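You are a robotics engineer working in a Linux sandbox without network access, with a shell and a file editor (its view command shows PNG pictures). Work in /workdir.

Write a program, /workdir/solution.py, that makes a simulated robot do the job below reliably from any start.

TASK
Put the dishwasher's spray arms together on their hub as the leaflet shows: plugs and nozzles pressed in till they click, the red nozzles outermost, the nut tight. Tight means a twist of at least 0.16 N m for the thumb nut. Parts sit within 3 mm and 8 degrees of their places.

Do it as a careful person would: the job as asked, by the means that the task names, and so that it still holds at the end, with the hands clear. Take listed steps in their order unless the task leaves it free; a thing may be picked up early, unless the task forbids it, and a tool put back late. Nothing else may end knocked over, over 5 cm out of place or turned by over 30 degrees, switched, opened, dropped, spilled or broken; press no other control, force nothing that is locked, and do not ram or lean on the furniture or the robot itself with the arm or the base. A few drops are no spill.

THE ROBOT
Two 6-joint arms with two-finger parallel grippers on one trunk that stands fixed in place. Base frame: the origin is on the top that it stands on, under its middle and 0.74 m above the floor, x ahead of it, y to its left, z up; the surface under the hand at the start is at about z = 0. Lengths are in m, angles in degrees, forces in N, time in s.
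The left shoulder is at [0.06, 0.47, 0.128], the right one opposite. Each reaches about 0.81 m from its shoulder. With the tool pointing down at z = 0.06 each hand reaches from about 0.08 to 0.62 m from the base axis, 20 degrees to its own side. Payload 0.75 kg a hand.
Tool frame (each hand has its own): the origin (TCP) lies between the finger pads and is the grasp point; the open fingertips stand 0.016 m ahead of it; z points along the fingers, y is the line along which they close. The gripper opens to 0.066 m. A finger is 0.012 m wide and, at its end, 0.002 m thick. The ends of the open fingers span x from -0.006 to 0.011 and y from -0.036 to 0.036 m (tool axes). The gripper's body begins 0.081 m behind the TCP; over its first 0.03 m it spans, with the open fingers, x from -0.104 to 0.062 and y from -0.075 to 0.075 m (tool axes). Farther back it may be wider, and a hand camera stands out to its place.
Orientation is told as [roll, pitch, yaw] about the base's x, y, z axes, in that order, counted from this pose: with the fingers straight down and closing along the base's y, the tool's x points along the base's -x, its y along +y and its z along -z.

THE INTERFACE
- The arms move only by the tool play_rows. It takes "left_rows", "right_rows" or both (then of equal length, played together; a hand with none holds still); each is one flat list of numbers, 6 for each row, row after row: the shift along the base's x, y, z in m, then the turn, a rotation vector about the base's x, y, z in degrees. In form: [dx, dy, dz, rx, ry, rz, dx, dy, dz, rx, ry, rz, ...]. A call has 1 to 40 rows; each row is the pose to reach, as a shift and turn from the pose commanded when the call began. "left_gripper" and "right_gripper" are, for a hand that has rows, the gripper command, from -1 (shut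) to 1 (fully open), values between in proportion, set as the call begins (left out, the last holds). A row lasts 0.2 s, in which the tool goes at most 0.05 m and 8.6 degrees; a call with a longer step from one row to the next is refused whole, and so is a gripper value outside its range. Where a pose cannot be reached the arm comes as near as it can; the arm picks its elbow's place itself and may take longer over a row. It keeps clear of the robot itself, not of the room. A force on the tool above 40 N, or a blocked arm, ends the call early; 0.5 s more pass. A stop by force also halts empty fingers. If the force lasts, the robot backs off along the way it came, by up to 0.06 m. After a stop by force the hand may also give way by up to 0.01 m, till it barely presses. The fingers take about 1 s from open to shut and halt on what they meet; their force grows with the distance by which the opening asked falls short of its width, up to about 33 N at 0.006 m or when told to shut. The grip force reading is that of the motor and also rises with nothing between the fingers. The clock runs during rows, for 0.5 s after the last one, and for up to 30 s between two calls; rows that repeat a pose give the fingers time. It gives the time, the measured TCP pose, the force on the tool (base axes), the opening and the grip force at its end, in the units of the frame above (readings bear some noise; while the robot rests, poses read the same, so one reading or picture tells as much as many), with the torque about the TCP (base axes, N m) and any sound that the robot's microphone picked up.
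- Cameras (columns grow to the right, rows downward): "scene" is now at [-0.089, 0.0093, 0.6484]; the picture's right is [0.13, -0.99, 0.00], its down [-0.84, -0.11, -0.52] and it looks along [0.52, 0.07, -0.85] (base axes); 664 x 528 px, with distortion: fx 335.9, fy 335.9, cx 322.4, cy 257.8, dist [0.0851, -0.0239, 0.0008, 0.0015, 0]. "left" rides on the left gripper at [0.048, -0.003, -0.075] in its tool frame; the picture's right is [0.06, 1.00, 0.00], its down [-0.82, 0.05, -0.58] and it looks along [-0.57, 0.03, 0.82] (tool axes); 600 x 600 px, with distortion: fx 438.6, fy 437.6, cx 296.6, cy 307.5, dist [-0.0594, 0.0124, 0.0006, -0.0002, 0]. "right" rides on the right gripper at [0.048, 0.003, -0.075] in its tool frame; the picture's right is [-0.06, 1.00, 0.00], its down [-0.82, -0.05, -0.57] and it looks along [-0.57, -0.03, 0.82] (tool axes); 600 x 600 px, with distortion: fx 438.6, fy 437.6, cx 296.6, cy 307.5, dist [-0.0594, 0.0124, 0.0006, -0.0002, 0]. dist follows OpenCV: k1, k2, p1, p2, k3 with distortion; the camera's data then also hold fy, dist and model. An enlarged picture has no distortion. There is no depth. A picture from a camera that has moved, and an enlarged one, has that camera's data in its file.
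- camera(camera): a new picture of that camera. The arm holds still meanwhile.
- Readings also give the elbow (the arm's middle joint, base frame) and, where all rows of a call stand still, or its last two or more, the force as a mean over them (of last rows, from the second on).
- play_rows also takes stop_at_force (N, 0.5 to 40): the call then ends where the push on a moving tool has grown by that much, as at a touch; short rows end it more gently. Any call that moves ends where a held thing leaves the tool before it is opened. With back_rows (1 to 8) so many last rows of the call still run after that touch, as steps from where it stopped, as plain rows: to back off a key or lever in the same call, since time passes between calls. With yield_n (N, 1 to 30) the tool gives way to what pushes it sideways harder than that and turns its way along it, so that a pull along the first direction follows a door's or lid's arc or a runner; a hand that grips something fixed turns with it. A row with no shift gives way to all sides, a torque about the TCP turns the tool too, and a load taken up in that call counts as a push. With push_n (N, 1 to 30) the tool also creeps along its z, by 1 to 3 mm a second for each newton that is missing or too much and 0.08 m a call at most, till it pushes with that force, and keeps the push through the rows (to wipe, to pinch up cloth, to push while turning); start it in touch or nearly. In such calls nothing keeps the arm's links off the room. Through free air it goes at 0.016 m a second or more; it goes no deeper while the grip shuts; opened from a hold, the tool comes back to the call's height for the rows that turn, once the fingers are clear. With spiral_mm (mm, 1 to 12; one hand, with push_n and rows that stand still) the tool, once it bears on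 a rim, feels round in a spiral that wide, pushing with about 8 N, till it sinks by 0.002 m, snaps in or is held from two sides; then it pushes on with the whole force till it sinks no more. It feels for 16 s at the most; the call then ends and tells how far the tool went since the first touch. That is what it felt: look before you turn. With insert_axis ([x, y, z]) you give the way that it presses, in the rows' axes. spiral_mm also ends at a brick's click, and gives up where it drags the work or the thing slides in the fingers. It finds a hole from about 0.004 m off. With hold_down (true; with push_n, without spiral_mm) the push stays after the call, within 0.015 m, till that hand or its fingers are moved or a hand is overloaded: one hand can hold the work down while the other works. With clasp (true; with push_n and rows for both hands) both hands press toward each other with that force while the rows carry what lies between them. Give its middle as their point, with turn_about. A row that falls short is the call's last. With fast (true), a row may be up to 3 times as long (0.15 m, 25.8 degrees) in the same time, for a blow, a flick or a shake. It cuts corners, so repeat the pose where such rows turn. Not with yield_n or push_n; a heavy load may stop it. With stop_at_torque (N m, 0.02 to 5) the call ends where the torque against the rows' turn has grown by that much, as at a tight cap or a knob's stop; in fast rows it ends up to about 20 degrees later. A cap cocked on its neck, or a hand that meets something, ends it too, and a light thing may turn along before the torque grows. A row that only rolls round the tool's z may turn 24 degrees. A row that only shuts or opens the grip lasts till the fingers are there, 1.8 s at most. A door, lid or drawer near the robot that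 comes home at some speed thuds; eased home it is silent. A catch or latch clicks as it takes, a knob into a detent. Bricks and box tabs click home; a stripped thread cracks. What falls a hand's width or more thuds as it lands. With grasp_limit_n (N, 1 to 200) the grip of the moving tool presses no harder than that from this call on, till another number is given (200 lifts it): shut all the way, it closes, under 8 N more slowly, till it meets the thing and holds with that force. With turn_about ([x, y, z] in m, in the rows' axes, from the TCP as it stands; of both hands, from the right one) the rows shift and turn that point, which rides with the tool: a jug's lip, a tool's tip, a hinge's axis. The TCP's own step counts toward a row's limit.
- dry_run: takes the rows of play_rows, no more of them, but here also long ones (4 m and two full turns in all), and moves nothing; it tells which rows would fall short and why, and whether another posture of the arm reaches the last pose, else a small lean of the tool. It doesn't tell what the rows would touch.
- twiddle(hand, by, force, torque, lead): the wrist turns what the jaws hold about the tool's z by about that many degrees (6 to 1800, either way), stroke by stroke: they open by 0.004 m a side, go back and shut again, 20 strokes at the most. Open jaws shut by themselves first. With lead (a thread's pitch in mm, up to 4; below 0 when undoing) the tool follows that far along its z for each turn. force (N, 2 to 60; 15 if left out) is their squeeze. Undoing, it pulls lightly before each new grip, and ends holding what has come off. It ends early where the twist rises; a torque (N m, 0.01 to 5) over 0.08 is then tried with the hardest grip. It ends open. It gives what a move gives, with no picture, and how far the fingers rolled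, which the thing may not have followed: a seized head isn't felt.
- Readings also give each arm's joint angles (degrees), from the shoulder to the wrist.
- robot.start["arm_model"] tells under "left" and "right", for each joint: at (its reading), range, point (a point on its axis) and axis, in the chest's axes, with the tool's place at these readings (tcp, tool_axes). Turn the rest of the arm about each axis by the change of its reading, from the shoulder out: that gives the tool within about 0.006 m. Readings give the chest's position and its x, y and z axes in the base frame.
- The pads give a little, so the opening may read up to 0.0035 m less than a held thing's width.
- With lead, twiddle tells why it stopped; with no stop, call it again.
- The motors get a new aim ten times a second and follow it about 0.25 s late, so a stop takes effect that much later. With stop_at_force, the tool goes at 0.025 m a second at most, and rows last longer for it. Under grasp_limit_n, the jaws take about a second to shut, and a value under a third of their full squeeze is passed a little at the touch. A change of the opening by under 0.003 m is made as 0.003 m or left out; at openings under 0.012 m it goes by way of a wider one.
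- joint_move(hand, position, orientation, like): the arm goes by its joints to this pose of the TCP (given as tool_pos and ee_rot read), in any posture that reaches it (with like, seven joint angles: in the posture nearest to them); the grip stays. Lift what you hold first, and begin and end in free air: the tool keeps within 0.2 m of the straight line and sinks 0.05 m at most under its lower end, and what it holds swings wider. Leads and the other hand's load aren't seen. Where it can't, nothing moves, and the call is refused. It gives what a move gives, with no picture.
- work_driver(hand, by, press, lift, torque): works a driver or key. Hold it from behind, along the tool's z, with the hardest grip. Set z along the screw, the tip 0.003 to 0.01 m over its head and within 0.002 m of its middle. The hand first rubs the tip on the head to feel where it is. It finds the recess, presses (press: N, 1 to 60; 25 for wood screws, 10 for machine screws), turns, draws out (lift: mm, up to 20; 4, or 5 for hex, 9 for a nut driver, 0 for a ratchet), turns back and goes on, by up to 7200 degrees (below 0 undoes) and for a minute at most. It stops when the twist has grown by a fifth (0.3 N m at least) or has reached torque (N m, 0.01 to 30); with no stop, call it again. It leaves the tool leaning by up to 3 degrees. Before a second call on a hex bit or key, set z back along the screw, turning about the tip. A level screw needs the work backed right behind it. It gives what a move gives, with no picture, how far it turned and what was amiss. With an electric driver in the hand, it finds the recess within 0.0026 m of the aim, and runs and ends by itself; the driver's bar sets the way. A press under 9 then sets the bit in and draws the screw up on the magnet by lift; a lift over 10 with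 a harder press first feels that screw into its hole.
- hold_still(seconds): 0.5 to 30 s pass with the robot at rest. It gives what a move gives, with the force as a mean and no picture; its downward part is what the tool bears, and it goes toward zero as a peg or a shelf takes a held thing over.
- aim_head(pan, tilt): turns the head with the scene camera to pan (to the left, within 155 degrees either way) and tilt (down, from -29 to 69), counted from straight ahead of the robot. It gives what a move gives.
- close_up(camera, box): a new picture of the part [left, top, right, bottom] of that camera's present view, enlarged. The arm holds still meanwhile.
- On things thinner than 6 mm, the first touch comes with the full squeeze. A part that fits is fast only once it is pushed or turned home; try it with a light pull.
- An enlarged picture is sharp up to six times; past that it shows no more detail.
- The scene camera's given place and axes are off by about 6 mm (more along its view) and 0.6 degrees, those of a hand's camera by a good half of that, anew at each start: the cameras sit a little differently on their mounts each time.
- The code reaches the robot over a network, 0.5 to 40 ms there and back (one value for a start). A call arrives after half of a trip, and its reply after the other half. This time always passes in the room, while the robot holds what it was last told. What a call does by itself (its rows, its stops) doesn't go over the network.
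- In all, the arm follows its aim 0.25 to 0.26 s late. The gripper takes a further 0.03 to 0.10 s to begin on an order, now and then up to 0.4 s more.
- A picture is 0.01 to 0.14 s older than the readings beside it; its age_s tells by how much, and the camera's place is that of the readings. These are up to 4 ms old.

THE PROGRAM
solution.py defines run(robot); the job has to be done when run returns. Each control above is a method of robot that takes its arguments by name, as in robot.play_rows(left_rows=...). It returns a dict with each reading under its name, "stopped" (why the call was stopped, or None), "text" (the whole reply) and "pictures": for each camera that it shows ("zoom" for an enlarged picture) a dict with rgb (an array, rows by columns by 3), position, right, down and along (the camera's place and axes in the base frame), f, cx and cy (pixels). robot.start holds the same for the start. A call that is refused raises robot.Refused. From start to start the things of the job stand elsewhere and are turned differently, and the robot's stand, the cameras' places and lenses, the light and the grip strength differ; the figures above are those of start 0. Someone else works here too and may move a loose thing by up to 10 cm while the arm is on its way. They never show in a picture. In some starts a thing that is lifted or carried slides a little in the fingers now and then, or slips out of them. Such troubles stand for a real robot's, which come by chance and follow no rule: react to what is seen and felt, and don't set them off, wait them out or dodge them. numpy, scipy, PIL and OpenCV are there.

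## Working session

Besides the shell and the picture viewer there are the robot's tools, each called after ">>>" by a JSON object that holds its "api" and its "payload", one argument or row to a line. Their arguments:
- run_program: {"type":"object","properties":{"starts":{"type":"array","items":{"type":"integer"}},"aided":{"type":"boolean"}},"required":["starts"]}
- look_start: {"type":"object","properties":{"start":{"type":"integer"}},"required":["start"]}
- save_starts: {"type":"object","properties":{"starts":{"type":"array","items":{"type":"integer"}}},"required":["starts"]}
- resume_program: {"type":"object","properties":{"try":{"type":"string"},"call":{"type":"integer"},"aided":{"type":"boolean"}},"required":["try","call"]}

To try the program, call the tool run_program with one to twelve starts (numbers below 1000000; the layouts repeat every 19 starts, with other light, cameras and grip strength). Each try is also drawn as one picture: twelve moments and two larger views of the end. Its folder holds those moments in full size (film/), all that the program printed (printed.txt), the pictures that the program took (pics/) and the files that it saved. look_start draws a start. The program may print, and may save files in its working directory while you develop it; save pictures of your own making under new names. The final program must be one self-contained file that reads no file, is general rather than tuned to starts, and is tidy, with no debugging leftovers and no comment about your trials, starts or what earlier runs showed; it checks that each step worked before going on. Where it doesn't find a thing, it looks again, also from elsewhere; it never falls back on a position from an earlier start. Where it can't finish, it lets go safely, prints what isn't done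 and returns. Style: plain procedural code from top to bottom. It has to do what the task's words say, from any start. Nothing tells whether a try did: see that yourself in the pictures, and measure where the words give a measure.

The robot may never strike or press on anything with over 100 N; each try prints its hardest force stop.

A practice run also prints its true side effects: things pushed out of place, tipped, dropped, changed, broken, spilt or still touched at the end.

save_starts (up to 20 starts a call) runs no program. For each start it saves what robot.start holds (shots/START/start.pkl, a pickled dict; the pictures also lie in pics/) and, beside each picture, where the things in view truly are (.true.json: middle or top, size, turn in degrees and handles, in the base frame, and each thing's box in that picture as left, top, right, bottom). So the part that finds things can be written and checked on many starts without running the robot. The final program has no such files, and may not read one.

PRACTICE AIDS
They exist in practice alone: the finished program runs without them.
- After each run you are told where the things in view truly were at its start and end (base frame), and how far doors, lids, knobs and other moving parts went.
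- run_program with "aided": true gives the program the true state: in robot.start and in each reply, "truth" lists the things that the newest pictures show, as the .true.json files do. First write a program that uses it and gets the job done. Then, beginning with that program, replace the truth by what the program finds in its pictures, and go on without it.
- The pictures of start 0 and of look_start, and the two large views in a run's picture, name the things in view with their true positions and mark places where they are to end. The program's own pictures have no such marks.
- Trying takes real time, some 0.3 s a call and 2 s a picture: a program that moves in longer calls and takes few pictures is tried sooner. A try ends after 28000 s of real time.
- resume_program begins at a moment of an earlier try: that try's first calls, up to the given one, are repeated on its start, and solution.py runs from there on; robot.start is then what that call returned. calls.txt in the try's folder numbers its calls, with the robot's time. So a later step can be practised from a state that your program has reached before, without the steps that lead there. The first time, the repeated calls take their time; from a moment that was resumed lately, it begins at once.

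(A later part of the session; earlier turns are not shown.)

```bash
cd /workdir/src; cat a_base.py b_shapes.py
```

```text
"""Put the dishwasher's spray arms together on their hub.

Lengths are in mm, angles in degrees and poses are 4 x 4 matrices in the base frame.
"""
from contextlib import suppress

import cv2
import numpy as np
from numpy.linalg import inv, norm
from scipy.optimize import least_squares
from scipy.spatial import KDTree
from scipy.spatial.transform import Rotation


class Trouble(Exception):
    """A step did not come out as it should."""


job = {}
arms = {}
things = []


# ---------------------------------------------------------------- geometry

def turn(x=0.0, y=0.0, z=0.0):
    return cv2.Rodrigues(np.radians([x, y, z]))[0]


def pose(place=(0, 0, 0), axes=np.eye(3)):
    T = np.eye(4)
    T[:3, :3], T[:3, 3] = axes, place
    return T


def nudge(change):
    return pose(change[:3], turn(*change[3:]))


def change_of(T):
    """The shift and rotation vector of a pose that is well short of a half turn."""
    axis = (T[[2, 0, 1], [1, 2, 0]] - T[[1, 2, 0], [2, 0, 1]]) / 2
    angle = np.arctan2(norm(axis), (T[0, 0] + T[1, 1] + T[2, 2] - 1) / 2)
    return np.concatenate([T[:3, 3], axis * np.degrees(angle) / max(norm(axis), 1e-12)])


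def apply(T, points):
    return np.asarray(points, float) @ T[:3, :3].T + T[:3, 3]


def raised(T, height):
    return pose((0, 0, height)) @ T


def heading(vector):
    return np.degrees(np.arctan2(vector[1], vector[0]))


def wrap(angle, period=360):
    return (angle + period / 2) % period - period / 2


def tilt_of(T):
    return np.degrees(np.arccos(np.clip(T[2, 2], -1, 1)))


# ---------------------------------------------------------------- what the parts look like

def make_shape(profile, rims=(), circles=(), faces=(), boxes=(), **facts):
    """A part that stands on its origin: a turned profile of (radius, height), more circles on
    its axis (rims) or elsewhere, flat outlines (faces) and solid boxes."""
    points, tangents = [], []
    for x, z, radius in [*[(0, z, radius) for radius, z in [*profile, *rims]], *circles]:
        ring = circle(1, count=int(np.clip(3 * radius, 12, 90)))
        points.append([x, 0, z] + radius * ring)
        tangents.append(np.cross([0, 0, 1], ring))
    for corners in faces:
        for a, b in zip(corners, np.roll(corners, 1, axis=0)):
            along, tangent = along_line(a, b)
            points.append(along)
            tangents.append(tangent)
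    cones = [(*a, *b) for a, b in zip(profile, profile[1:]) if b[1] > a[1]]
    radius, height = np.max(profile, axis=0)
    solids = [np.vstack([circle(r0, z0), circle(r1, z1)]) for r0, z0, r1, z1 in cones]
    solids += [np.array(np.meshgrid(*zip(low, high))).reshape(3, -1).T for low, high in boxes]
    return dict(points=np.vstack(points), tangents=np.vstack(tangents), cones=cones, boxes=boxes, solids=solids,
                radius=radius, height=height, step=np.clip(radius / 12, 1.5, 3)) | facts


def circle(radius, z=0, count=16):
    angles = np.linspace(0, 2 * np.pi, count, endpoint=False)
    return np.c_[radius * np.cos(angles), radius * np.sin(angles), np.full(count, z)]


def along_line(a, b):
    length = norm(b - a)
    count = int(np.clip(length / 1.5, 1, 60))
    parts = (np.arange(count)[:, None] + 0.5) / count
    return a + parts * (b - a), np.tile((b - a) / length, (count, 1))


def rectangle(length, width, x, z, angle=0):
    corners = np.array([[1, 1, 0], [-1, 1, 0], [-1, -1, 0], [1, -1, 0]]) * [length / 2, width / 2, 0]
    return apply(pose((x, 0, z), turn(z=angle)), corners)


def spray_arm(length, width, bottom, top, boss, holes, hole_radius, slots=(), **facts):
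    return make_shape(
        [(boss[0], 0.4), boss], [(8.7, boss[1])],
        circles=[(side * x, top, hole_radius) for x in holes for side in (1, -1)],
        faces=[rectangle(length, width, 0, z) for z in (bottom, top)]
        + [rectangle(4, 18, side * x, top + 0.5, angle) for x, angle in slots for side in (1, -1)],
        boxes=[((-length / 2, -width / 2, bottom), (length / 2, width / 2, top))],
        boss=make_shape([(boss[0], 0), boss], [(8.7, boss[1])], colour="steel", grip=boss[1]),
        colour="steel", zone="left", **facts)


def push_fit(stem, head, rims=(), **facts):
    """A plug or nozzle, and its head alone, which is all that shows while it stands in a hole."""
    return make_shape(stem + head, rims, head=make_shape(head, rims, **facts), entry=head[0][1], zone="right", **facts)


def finger_corners(width, side):
    corners = np.array([[-25.25, 6.5, -50], [-1.7, 0.07, 16.33], [8.36, 0.07, 16.06],
                        [8.36, 1.6, 16.06], [21.3, 31.4, -50]])
    return (corners + [0, width / 2, 0]) * [1, side, 1]


def finger_shape(width):
    edges = [along_line(c[k], c[k + 1]) for c in (finger_corners(width, 1), finger_corners(width, -1))
             for k in (0, 1, 3)]
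    return dict(points=np.vstack([e[0] for e in edges]), tangents=np.vstack([e[1] for e in edges]),
                cones=[], boxes=[], radius=30, grip=0)


NOZZLE = [(3.7, 0), (5.1, 1.5), (5.1, 10.1)], [(8.47, 10.1), (8.47, 21.65), (5.53, 24.9)], [(1.45, 24.9)]
HUB_FOOT = [(75, 3), (75, 11.7), (73, 13.6), (49.9, 13.6), (25.65, 29.2), (25.65, 49)]
SPINDLE = [(6.96, 49), (6.96, 128.6), (5.05, 130.8), (3.8, 130.8), (3.8, 143), (3, 144.8)]
SPINDLE_TOP, SPINDLE_STEP = 145, 130

# grip is the height of the middle of a grip on the part, tips that of the fingertips in it, entry how far
# above its seat it first meets what it goes on, and ripple how far its rim waves in and out.
SHAPES = {
    "hub": make_shape(HUB_FOOT + SPINDLE, colour="steel", zone="middle", grip=0,
                      foot=make_shape(HUB_FOOT, colour="steel", zone="middle", grip=0)),
    "wide arm": spray_arm(280, 35.9, 4.5, 21.8, (24.95, 27.7), [118], 9.15, [(42, 20), (64, -20), (86, 35)],
                          height=28, grip=15, tips=6),
    "narrow arm": spray_arm(270, 21.95, 3.4, 18.8, (19.87, 21.66), [48, 84, 120], 5.28, height=22, grip=12, tips=4),
    "ring": make_shape([(23.9, 0.45), (23.9, 8.45)], [(7.25, 8.2)], colour="white", zone="left",
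                       height=9, grip=5, tips=1.5, reversible=True),
    "spacer": make_shape([(15.86, 0.45), (15.86, 19.55)], [(8.68, 19.6)], colour="black", zone="left",
                         height=20, grip=10, tips=3, reversible=True),
    "nut": make_shape([(11, 0), (11, 7.4), (16.4, 7.4), (16.4, 18.05)], [(4.4, 18.05)], colour="black", zone="right",
                      height=19, grip=12, tips=6.5, entry=14, ripple=0.47),
    "plug": push_fit([(7.6, 0), (9, 1.5), (9, 10.9)], [(13.72, 10.9), (13.72, 22.26), (12.65, 23.9)],
                     colour="yellow", grip=17, tips=13),
    "red nozzle": push_fit(*NOZZLE, colour="red", grip=16.5, tips=12.5),
    "white nozzle": push_fit(*NOZZLE, colour="white", grip=16.5, tips=12.5),
}

# The leaflet's order: each part, what it goes on, and its place along and above that.
LEAFLET = [
    ("ring", "hub", 0, 49),
    ("wide arm", "hub", 0, 58),
    *[("plug", "wide arm", x, 11.5) for x in (118, -118)],
    ("spacer", "hub", 0, 86),
    ("narrow arm", "hub", 0, 106),
    ("nut", "narrow arm", 0, 25),
    *[("white nozzle", "narrow arm", x, 9.8) for x in (48, -48, 84, -84)],
    *[("red nozzle", "narrow arm", x, 9.8) for x in (120, -120)],
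]
```

```bash
cd /workdir/src; cat c_see.py
```

```text
# ---------------------------------------------------------------- finding shapes in pictures

def make_view(picture, T):
    """An undistorted picture with its camera's pose, a mask of its usable part and what stands in the way."""
    rgb = np.ascontiguousarray(picture["rgb"])
    f = np.array([picture["f"], picture.get("fy", picture["f"])])
    centre = np.array([picture["cx"], picture["cy"]])
    if picture.get("dist") is not None:
        lens = np.array([[f[0], 0, centre[0]], [0, f[1], centre[1]], [0, 0, 1]])
        maps = cv2.initUndistortRectifyMap(lens, np.array(picture["dist"]), None, lens, rgb.shape[1::-1], cv2.CV_32FC1)
        rgb = cv2.remap(rgb, *maps, cv2.INTER_CUBIC, borderMode=cv2.BORDER_REPLICATE)
    free = np.zeros(rgb.shape[:2], np.uint8)
    free[4:-4, 4:-4] = 1
    return dict(rgb=rgb, f=f, centre=centre, T=T, free=free, others=[], riders=[], heads=[], maps={},
                soft=cv2.GaussianBlur(16 * np.sqrt(rgb.astype(np.float32) + 8), (0, 0), 0.8))


def covered(view, solids):
    """The view without what these convex clouds of points hide."""
    free = view["free"].copy()
    for points in solids:
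        hull = cv2.convexHull(np.clip(project(view, points), -5000, 5000).astype(np.int32))
        cv2.fillConvexPoly(free, hull, 0)
        cv2.polylines(free, [hull], True, 0, int(view["f"][0] / 80))
    return dict(view, free=free)


def project(view, points):
    local = (points - view["T"][:3, 3]) @ view["T"][:3, :3]
    return local[..., :2] / np.maximum(local[..., 2:], 1) * view["f"] + view["centre"]


def sample(image, pixels):
    """An image's values at these pixels; those outside take the nearest border's."""
    at = np.clip(pixels + 0.5, 0, np.array(image.shape[1::-1]) - 1).astype(int)
    return image[at[..., 1], at[..., 0]]


def hidden_by(shape, points, eye, margin=-0.15):
    """Which of its own points a shape hides from the eye."""
    ray = eye - points
    ray[np.abs(ray) < 1e-6] = 1e-6
    hidden = np.zeros(len(points), bool)
    for r0, z0, r1, z1 in shape["cones"]:
        ends = (np.array([[z0 - margin], [z1 + margin]]) - points[:, 2]) / ray[:, 2]
        first, last = np.maximum(ends.min(0), 0), np.minimum(ends.max(0), 1)
        slope = (r1 - r0) / (z1 - z0)
        radius = r0 + margin * np.hypot(1, slope) + slope * (points[:, 2] - z0)
        a = (ray[:, :2] ** 2).sum(1) - (slope * ray[:, 2]) ** 2
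        b = (points[:, :2] * ray[:, :2]).sum(1) - radius * slope * ray[:, 2]
        c = (points[:, :2] ** 2).sum(1) - radius ** 2
        t = np.array([first, last, np.clip(-b / np.maximum(a, 1e-9), first, last)])
        hidden |= (first < last) & ((a * t * t + 2 * b * t + c).min(0) < 0)
    for low, high in shape["boxes"]:
        ends = (np.array([[low], [high]]) + [[[-margin]], [[margin]]] - points) / ray
        hidden |= np.maximum(ends.min(0).max(1), 0) < np.minimum(ends.max(0).min(1), 1)
    return hidden


def edges_of(shape, T, eye):
    """Points and tangents of a shape's edges at this pose, with the lines where it curves away from the eye."""
    eye, edges = apply(inv(T), eye), [(shape["points"], shape["tangents"])]
    for r0, z0, r1, z1 in shape["cones"]:
        cosine = (r0 + (r1 - r0) / (z1 - z0) * (eye[2] - z0)) / max(norm(eye[:2]), 1e-6)
        for side in (1, -1) if abs(cosine) < 0.98 else ():
            out = turn(z=heading(eye) + side * np.degrees(np.arccos(cosine)))[:, 0]
            edges.append(along_line(r0 * out + [0, 0, z0], r1 * out + [0, 0, z1]))
    points, tangents = map(np.vstack, zip(*edges))
    return apply(T, points), tangents @ T[:3, :3].T


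def outline(view, shape, T):
    """The visible edge points of a shape and the heads on it, with their pixels and normals in the picture."""
    eye, own = apply(inv(T), view["T"][:3, 3]), (shape, np.eye(4))
    points, tangents = map(np.vstack, zip(*[edges_of(*part, eye) for part in (own, *view["heads"])]))
    for solid, place in own, *view["riders"], *[(other, inv(T) @ place) for other, place in view["others"]]:
        seen = ~hidden_by(solid, apply(inv(place), points), apply(inv(place), eye))
        points, tangents = points[seen], tangents[seen]
    pixels = project(view, apply(T, points))
    along = project(view, apply(T, points + 0.1 * tangents)) - pixels
    normals = along[:, ::-1] * [1, -1] / np.maximum(norm(along, axis=1, keepdims=True), 1e-9)
    return points, pixels, normals


def edges_across(view, pixels, normals, reach):
    """Offsets and strengths of the picture's edges on a line across each outline point."""
    steps = np.arange(-reach - 2, reach + 3, dtype=np.float32)
    lines = pixels[:, None] + steps[:, None] * normals[:, None]
    sideways = (normals[:, ::-1] * [1, -1])[:, None]
    profile = sum(cv2.remap(view["soft"], (lines + k * sideways).astype(np.float32), None, cv2.INTER_LINEAR,
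                            borderMode=cv2.BORDER_REPLICATE) for k in (-1.5, 0, 1.5)) / 3
    slope = norm(profile[:, 2:] - profile[:, :-2], axis=2) / 2
    before, here, after = slope[:, :-2], slope[:, 1:-1], slope[:, 2:]
    offsets = steps[2:-2] + np.clip((before - after) / np.minimum(2 * (before - 2 * here + after), -1e-6), -0.5, 0.5)
    peaks = (here >= before) & (here > after) & (here > 2)
    return offsets, np.where(peaks, np.minimum(here / 25, 1) ** 0.7, 0)


def fit(view, shape, guess, spread, reaches=(8, 5, 3, 2)):
    """Pull a guessed pose onto the picture's edges. spread tells how far off it may be, along and
    about its own axes. Gives the pose, the share of its edges that were found, and their weight."""
    pivot = pose((0, 0, shape["grip"]))
    T, trust = guess, 1 / np.square(spread)
    ripple = min(shape.get("ripple", 0) * view["f"][0] / norm((guess - view["T"])[:3, 3]), 4)
    for reach in np.add(reaches, round(ripple)):
        points, pixels, normals = outline(view, shape, T)
        free = sample(view["free"], pixels) > 0
        if free.sum() < 12:
            return dict(T=guess, share=0.0, count=0)
        points, pixels, normals = points[free], pixels[free], normals[free]
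        offsets, strengths = edges_across(view, pixels, normals, reach)
        local = inv(view["T"]) @ T
        depth = apply(local, points)[:, 2:]
        pull = np.c_[normals * view["f"], -(normals * (pixels - view["centre"])).sum(1)] / depth @ local[:3, :3]
        J = np.c_[pull, np.radians(np.cross(points - pivot[:3, 3], pull))]
        back = change_of(inv(T @ pivot) @ guess @ pivot)
        step, rows = np.zeros(6), np.arange(len(J))
        for width in np.maximum(reach / 2 * 0.85 ** np.arange(6), 0.7 + ripple):
            votes = strengths * np.exp(-0.5 * ((offsets - (J @ step)[:, None]) / width) ** 2)
            best = votes.argmax(1)
            weighted = J.T * votes[rows, best] / width ** 2
            step = np.linalg.solve(weighted @ J + np.diag(trust), weighted @ offsets[rows, best] + trust * back)
        T = T @ pivot @ nudge(step) @ inv(pivot)
    found = (strengths[rows, best] > 0) & (np.abs(offsets[rows, best] - J @ step) < 1.2 + ripple)
    return dict(T=T, share=found.mean(), count=found.sum(), weight=weighted @ J)


def edge_maps(view, shrink):
    """For eight directions, how much each pixel looks like an edge that faces that way."""
    if shrink not in view["maps"]:
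        small = cv2.resize(view["soft"], None, fx=1 / shrink, fy=1 / shrink, interpolation=cv2.INTER_AREA)
        gx, gy = (cv2.Sobel(small, cv2.CV_32F, k, 1 - k) / 8 for k in (1, 0))
        xx, xy, yy = (cv2.transform(g, np.ones((1, 3))) for g in (gx * gx, gx * gy, gy * gy))
        strength = (xx + yy) / (xx + yy + 25)
        size = np.hypot(xx - yy, 2 * xy) + 1e-6
        maps = []
        for angle in np.arange(8, dtype=np.float32) * np.pi / 4:
            facing = 0.5 + ((xx - yy) * np.cos(angle) + 2 * xy * np.sin(angle)) / (2 * size)
            maps.append(cv2.GaussianBlur(strength * (facing * facing * facing - 0.3), (0, 0), 0.8))
        view["maps"][shrink] = np.array(maps)
    return view["maps"][shrink]


def colour_mask(view, colour):
    if colour not in view["maps"]:
        r, g, b = cv2.split(cv2.blur(view["rgb"], (3, 3)).astype(np.float32) + 4)
        blue = (b > 1.3 * r) & (g > 1.1 * r)
        bright = np.maximum(r, b)
        yellow = (g > 1.5 * b) & (g > 0.55 * r)
        red = (r > 1.7 * g) & (r > 1.7 * b) & ~yellow
        plain = ~(yellow | red | (b > 1.45 * r))
        view["maps"].update(blue=blue, tray=blue & (g > 0.55 * np.percentile(g[blue], 75) if blue.any() else blue), yellow=yellow, red=red, black=(bright < 95) & ~red & (b - r < 38),
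                            white=plain & (bright > 110), steel=plain)
    return view["maps"][colour]


def colour_share(view, shape, T, shifts):
    """How much of the shape's body has its colour or is out of sight, for each of these shifts of its pose."""
    body = circle(0.65 * shape["radius"], shape["grip"], 8)
    allowed = colour_mask(view, shape["colour"]) | (view["free"] == 0)
    return sample(allowed, project(view, apply(T, body) + shifts[:, None])).mean(1)


def edge_scores(view, shape, T, shifts):
    """How well the shape's edges meet the picture's, for each of these shifts of its pose."""
    middle = pose(shifts.mean(0)) @ T
    points, pixels, normals = outline(view, shape, middle)
    if len(points) < 12:
        return np.zeros(len(shifts))
    every = slice(None, None, len(points) // 200 + 1)
    distance = np.percentile(norm(apply(middle, points) - view["T"][:3, 3], axis=1), 25)
    shrink = max(1, round(shape["step"] * view["f"][0] / distance / 1.5))
    maps = edge_maps(view, shrink)
    pixels = project(view, apply(T, points[every]) + shifts[:, None])
    at = np.clip((pixels + 0.5) / shrink, 0, np.array(maps.shape[:0:-1]) - 1).astype(int)
    facing = np.round(heading(normals[every].T) / 22.5).astype(int) % 8
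    free = sample(view["free"], pixels)
    return (maps[facing, at[..., 1], at[..., 0]] * free).mean(1) / np.sqrt(free.mean(1) + 0.01)


def grid(low, high, step):
    x, y = np.meshgrid(*[np.arange(a, b + step, step) for a, b in zip(low, high)])
    return np.c_[x.ravel(), y.ravel(), np.zeros(x.size)]


def search(view, shape, rests, places, count=1, apart=None):
    """The likeliest poses, well apart, of a shape that lies in one of these ways at one of these places."""
    hits, apart = [], apart or 1.8 * shape["radius"]
    for number, T in enumerate(rests):
        if number == 0 or abs(T[2, 2] - rests[number - 1][2, 2]) > 0.1:
            shifts = places[colour_share(view, shape, T, places) > 0.45]
            corners = apply(T, shape["points"][::len(shape["points"]) // 20])
            shifts = shifts[sample(view["free"], project(view, corners + shifts[:, None])).mean(1) > 0.08]
            tiles = (shifts - places.min(0)) // (0.25 * view["T"][2, 3]) @ [1, 1000, 0]
        for key in np.unique(tiles):
            some = shifts[tiles == key]
            scores = edge_scores(view, shape, T, some)
            hits += [(scores[k], pose(some[k]) @ T) for k in peaks(scores, some, apart, count)]
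    middles = np.array([apply(T, [0, 0, shape["grip"]]) for _, T in hits])
    return [hits[k] for k in peaks(np.array([score for score, _ in hits]), middles, apart, count)]


def peaks(scores, places, apart, count):
    scores, best = scores.copy(), []
    while len(best) < count and len(scores) and scores.max() > 0.02:
        best.append(scores.argmax())
        scores[norm(places - places[best[-1]], axis=1) < apart] = 0
    return best
```

```bash
cd /workdir/src; cat d_arm.py
```

```text
# ---------------------------------------------------------------- the arms

DOWN = np.diag([-1.0, 1.0, -1.0])
TIP = np.array([3.3, 0.0, 16.2])
JOINTS = [0, 1, 3, 4, 5, 6]
FRICTION = np.array([0.18, 0.52, 0.45, 0.2, 0.22, 0.25])
STIFFNESS = np.array([43.0, 265.0, 227.0, 10.0, 37.0, 10.0])
TOO_SMALL = np.array([0.25, 0.15, 0.25, 0, 0, 0.5])
TRAVEL_HEIGHT = 185
FULL_OPENING = 66


def read_pose(reply, name):
    axes = Rotation.from_euler("xyz", reply[name + "_ee_rot"], degrees=True).as_matrix()
    return pose(1000 * np.array(reply[name + "_tool_pos"]), axes @ DOWN)


def camera_pose(picture):
    axes = np.stack([picture["right"], picture["down"], picture["along"]], 1)
    return pose(1000 * np.array(picture["position"]), Rotation.from_matrix(axes).as_matrix())


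def set_up_arm(name, start):
    """An arm's 'error' holds its joint offsets, its base's shift and its camera's misfit."""
    model = start["arm_model"][name]
    shoulder, elbow, wrist = 1000 * np.array(model["point"])[[1, 3, 5]]
    upper = elbow - shoulder
    outward = turn(z=heading(wrist - shoulder))[:, 0]
    return dict(
        name=name, shoulder=shoulder + 1000 * np.array(start["chest position"]),
        links=(norm(upper), norm(wrist - elbow), norm(1000 * np.array(model["tcp"]) - wrist)),
        rise=heading([upper @ outward, upper[2]]) + model["at"][1],
        range=np.array(model["range"])[JOINTS], error=np.zeros(15), aim=None, held=None, calibrated=False,
        slack=np.c_[np.zeros(6), FRICTION], slack_doubt=np.tile(np.diag([0.15, 0.13]) ** 2, (6, 1, 1)),
        mount=inv(read_pose(start, name)) @ camera_pose(start["pictures"][name]))


def take_readings(reply):
    for name, arm in arms.items():
        arm["q"] = inverse(arm, read_pose(reply, name))
        arm["width"], arm["angles"] = 1000 * reply[name + "_width"], list(reply[name + "_joint angles"])
    return reply


def order(arm, control, **arguments):
    """Call a control that moves this arm. After a stop, its commanded pose is no longer known."""
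    try:
        reply = take_readings(getattr(job["robot"], control)(**arguments))
    except job["robot"].Refused as refusal:
        raise Trouble(f"a move of the {arm['name']} arm was refused: {refusal}")
    if any(word in str(reply.get("heard")) for word in ("snap", "click")):
        job["clicked"] = True
    if reply["stopped"]:
        arm["aim"] = None
        raise Trouble(f"the {arm['name']} arm was stopped: {reply['stopped']}")
    return reply


def forward(arm, q):
    upper, fore, hand = arm["links"]
    base = turn(z=-q[0])
    elbow = base @ turn(y=q[1] + q[2] - 90)
    axes = elbow @ turn(x=-q[3]) @ turn(y=q[4]) @ turn(x=-q[5]) @ turn(y=90)
    place = upper * (base @ turn(y=q[1] - arm["rise"]))[:, 0] + fore * elbow[:, 0]
    return pose(arm["shoulder"] + place + hand * axes[:, 2], axes)


def inverse(arm, T):
    upper, fore, hand = arm["links"]
    wrist = T[:3, 3] - hand * T[:3, 2] - arm["shoulder"]
    span = min(norm(wrist), upper + fore - 0.01)
    corners = np.array([upper ** 2 - fore ** 2 + span ** 2, span ** 2 - upper ** 2 - fore ** 2])
    lift, bend = np.degrees(np.arccos(np.clip(corners / (2 * upper * np.array([span, fore])), -1, 1)))
    slope = heading([norm(wrist[:2]), wrist[2]]) + lift
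    q = np.array([-heading(wrist), arm["rise"] - slope, bend + 90 - arm["rise"], 0, 0, 0])
    M = turn(y=90 - q[1] - q[2]) @ turn(z=q[0]) @ T[:3, :3] @ turn(y=-90)
    q[3:] = heading([-M[2, 0], -M[1, 0]]), tilt_of(M[::-1, ::-1]), heading([M[0, 2], -M[0, 1]])
    if abs(q[3]) > 90:
        q[3:] = wrap(q[3] + 180), -q[4], wrap(q[5] + 180)
    return q


def tool_at(arm, q=None):
    """Where the tool truly is when the joints read q."""
    q = arm["q"] if q is None else q
    return pose(arm["error"][6:9]) @ forward(arm, q + arm["error"][:6])


def camera_at(arm, q):
    return tool_at(arm, q) @ arm["mount"] @ nudge(arm["error"][9:])


def joints_for(arm, T):
    return inverse(arm, pose(-arm["error"][6:9]) @ T) - arm["error"][:6]


def reachable(arm, T, least_bend=45):
    """Inside the joints' ranges, off the wrist's dead point and with the elbow kept from the side walls."""
    q = joints_for(arm, T)
    inside = (q > arm["range"][:, 0] + 6) & (q < arm["range"][:, 1] - 6)
    elbow_out = 300 * np.sin(np.radians(-q[1])) * np.sin(np.radians(q[0])) * np.sign(arm["shoulder"][1])
    return bool(inside.all() and abs(q[0]) < 105 and least_bend < q[2] < 160 and abs(q[3]) < 80 and q[4] > 15
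                and elbow_out < 55)


def jacobian(arm, q, point):
    """Shift of a point of the tool, and the tool's turn, for a degree of each joint."""
    T = tool_at(arm, q)
    columns = []
    for step in 0.01 * np.eye(6):
        moved = tool_at(arm, q + step)
        columns.append(np.r_[apply(moved, point) - apply(T, point), change_of(moved @ inv(T))[3:]])
    return 100 * np.array(columns).T


def sag(arm, q):
    """How far the arm's own weight pulls each joint past its command."""
    upper, fore = np.cos(np.radians([arm["rise"] - q[1], q[1] + q[2] - 90]))
    sideways = np.sin(np.radians(q[3])) * np.sin(np.radians(q[4])) * fore
    return np.array([0, 0.65 * upper + 0.54 * fore, 0.06 * upper + 0.5 * fore, -0.73 * sideways, 0, 0])


def learn_slack(arm, offset, side):
    """Update each joint's bias and friction from where it came to rest beside its command."""
    for joint in np.flatnonzero(side):
        doubt, ways = arm["slack_doubt"][joint], np.array([1, -side[joint]])
        gain = doubt @ ways / (ways @ doubt @ ways + 0.2 ** 2)
        arm["slack"][joint] += gain * np.clip(offset[joint] - ways @ arm["slack"][joint], -0.5, 0.5)
        doubt -= np.outer(gain, ways @ doubt)
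    arm["slack"][:, 1] = np.clip(arm["slack"][:, 1], 0.3 * FRICTION, 2 * FRICTION)


def drive(arm, path, opening=None, push=None, touching=False, **options):
    """Play joint angles, a row each, making up for sag, friction and a push (N, one a row)."""
    name, start = arm["name"], arm["q"]
    steps = np.diff(np.vstack([start, path]), axis=0)
    travelled = np.abs(path[-1] - start).max()
    arm["slack"][:, 0] *= np.exp(-travelled / 40)
    arm["slack_doubt"] += np.diag([min(0.02 + 0.003 * travelled, 0.12), 0.005]) ** 2
    bias, friction = arm["slack"].T
    commands, side = [], np.zeros(6)
    for q, step, force in zip(path, steps, np.zeros((len(path), 3)) if push is None else push):
        side = np.where(np.abs(step) > 0.002, np.sign(step), side) * (np.abs(steps).sum(0) > 0.04)
        give = 3.283 * force @ jacobian(arm, q, TIP)[:3] / STIFFNESS - sag(arm, q)
        commands.append(q + give - bias + friction * side)
    last = commands[-1]
    if not touching:
        commands += [last, last, last - friction * side]
    if opening is not None:
        options[name + "_gripper"] = gripper_command(opening)
    aims = within_row_limits(arm["aim"], [forward(arm, q) for q in commands])
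    for first in range(0, len(aims), 40):
        rows = [np.r_[(T - arm["aim"])[:3, 3] / 1000, change_of(T @ inv(arm["aim"]))[3:]]
                for T in aims[first:first + 40]]
        reply = order(arm, "play_rows", **{name + "_rows": np.ravel(rows).tolist()}, **options)
        arm["aim"] = aims[first:first + 40][-1]
    if not touching:
        if np.abs(arm["q"] - path[-1]).max() > 3.5:
            arm["aim"] = None
            raise Trouble(f"the {name} arm did not get to where it was sent")
        learn_slack(arm, arm["q"] - last + give, side)
    return reply


def gripper_command(opening):
    return float(np.clip(2 * opening / FULL_OPENING - 1, -1, 1))


def set_fingers(arm, opening):
    order(arm, "play_rows", **{arm["name"] + "_rows": [0] * 6, arm["name"] + "_gripper": gripper_command(opening)})


def roll(arm, angle):
    """Turn the wrist alone, clockwise as seen from behind; gives the twist that it then bears."""
    parts = np.linspace(0, angle, int(abs(angle) / 23.5) + 2)[1:]
    rows = [np.r_[0, 0, 0, part * arm["aim"][:3, 2]] for part in parts]
    reply = order(arm, "play_rows", **{arm["name"] + "_rows": np.ravel(rows).tolist()})
    arm["aim"] = arm["aim"] @ pose(axes=turn(z=angle))
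    lag = arm["q"][5] - inverse(arm, arm["aim"])[5]
    return (np.radians(lag) * STIFFNESS[5] - arm["aim"][:3, 2] @ reply[arm["name"] + "_wrist_torque"]) / 2


def take_command(arm):
    """Rows count from the commanded pose, which is not read out: a short move by the joints sets it."""
    q = joints_for(arm, raised(tool_at(arm), 15))
    aim = forward(arm, np.clip(q, arm["range"][:, 0] + 6, arm["range"][:, 1] - 6))
    angles = Rotation.from_matrix(aim[:3, :3] @ DOWN).as_euler("xyz", degrees=True)
    order(arm, "joint_move", hand=arm["name"], position=(aim[:3, 3] / 1000).tolist(), orientation=angles.tolist(),
          like=arm["angles"])
    arm["aim"] = aim


def within_row_limits(start, aims):
    rows = []
    for T in aims:
        change = change_of(inv(start) @ T)
        count = int(max(norm(change[:3]) / 49, norm(change[3:]) / 8.4)) + 1
        rows += [start @ nudge(change * k / count) for k in range(1, count + 1)]
        start = T
    return rows


def round_shoulder(arm, T):
    """A pose as bearing, distance and height from the shoulder, and three turns of the tool."""
    offset = T[:3, 3] - arm["shoulder"]
    axes = Rotation.from_matrix(turn(z=-heading(offset)) @ T[:3, :3] @ DOWN)
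    return np.r_[heading(offset), norm(offset[:2]), offset[2], axes.as_euler("XYZ", degrees=True)]


def from_shoulder(arm, numbers):
    bearing = turn(z=numbers[0])
    axes = bearing @ Rotation.from_euler("XYZ", numbers[3:], degrees=True).as_matrix() @ DOWN
    return pose(arm["shoulder"] + bearing @ [numbers[1], 0, numbers[2]], axes)


def between(arm, start, goal, stride):
    """Poses that lead round the shoulder from start to goal and ease in at the end."""
    a, b = round_shoulder(arm, start), round_shoulder(arm, goal)
    length = norm([np.radians(b[0] - a[0]) * max(a[1], b[1]), *(b - a)[1:3]])
    angle = norm(b[3:] - a[3:] + [0, 0, b[0] - a[0]])
    strides = max(length / stride, angle / 7.5)
    weights = [0.5] + [1] * int(np.ceil(strides - 1.15)) + [0.5, 0.15] if length > 3 or angle > 3 else [1, 0.3]
    return [from_shoulder(arm, a + (b - a) * part) for part in np.cumsum(weights) / sum(weights)]


def spare_small_moves(arm, goal, point):
    """The pose near goal that brings the point there without tiny moves of the sticky joints."""
    q = joints_for(arm, goal)
    free = np.abs(q - arm["q"]) >= TOO_SMALL
    weights = np.array([1, 1, 0.4, 0.6, 0.6, 0.3])
    J = jacobian(arm, q, point) * weights[:, None]
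    change = np.where(free, 0, arm["q"] - q)
    change[free] = np.linalg.lstsq(J[:, free], -J @ change, rcond=None)[0]
    return tool_at(arm, q + change)


def move(arm, *goals, stride=42, point=TIP, **options):
    """Move the tool through these poses."""
    start, poses = tool_at(arm), []
    for goal in (*goals[:-1], spare_small_moves(arm, goals[-1], point)):
        poses += between(arm, start, goal, stride)
        start = goal
    return drive(arm, [joints_for(arm, T) for T in poses], **options)


def travel(arm, goal, height=TRAVEL_HEIGHT, **options):
    """Go up, across at a height that clears the work, and down to the goal."""
    start = tool_at(arm)
    corners = [raised(T, height - apply(T, TIP)[2]) for T in (start, goal) if apply(T, TIP)[2] < height - 5]
    return move(arm, *corners, goal, **options)


def tool_pose(tip, yaw, lean=0.0):
    """The fingertips at tip, closing level across the heading yaw and leaning toward it."""
    return pose(tip, turn(z=yaw) @ turn(y=-lean) @ DOWN) @ pose(-TIP)


def bearing_of(arm, place):
    return heading(np.asarray(place)[:2] - arm["shoulder"][:2])


def park(arm):
    goal = tool_pose([*(arm["shoulder"][:2] + [270, 0]), 240], 0)
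    if norm((tool_at(arm) - goal)[:3, 3]) > 40:
        travel(arm, goal, opening=None if arm["held"] else FULL_OPENING)


def make_room_for(arm):
    for other in arms.values():
        if other is not arm:
            park(other)
```

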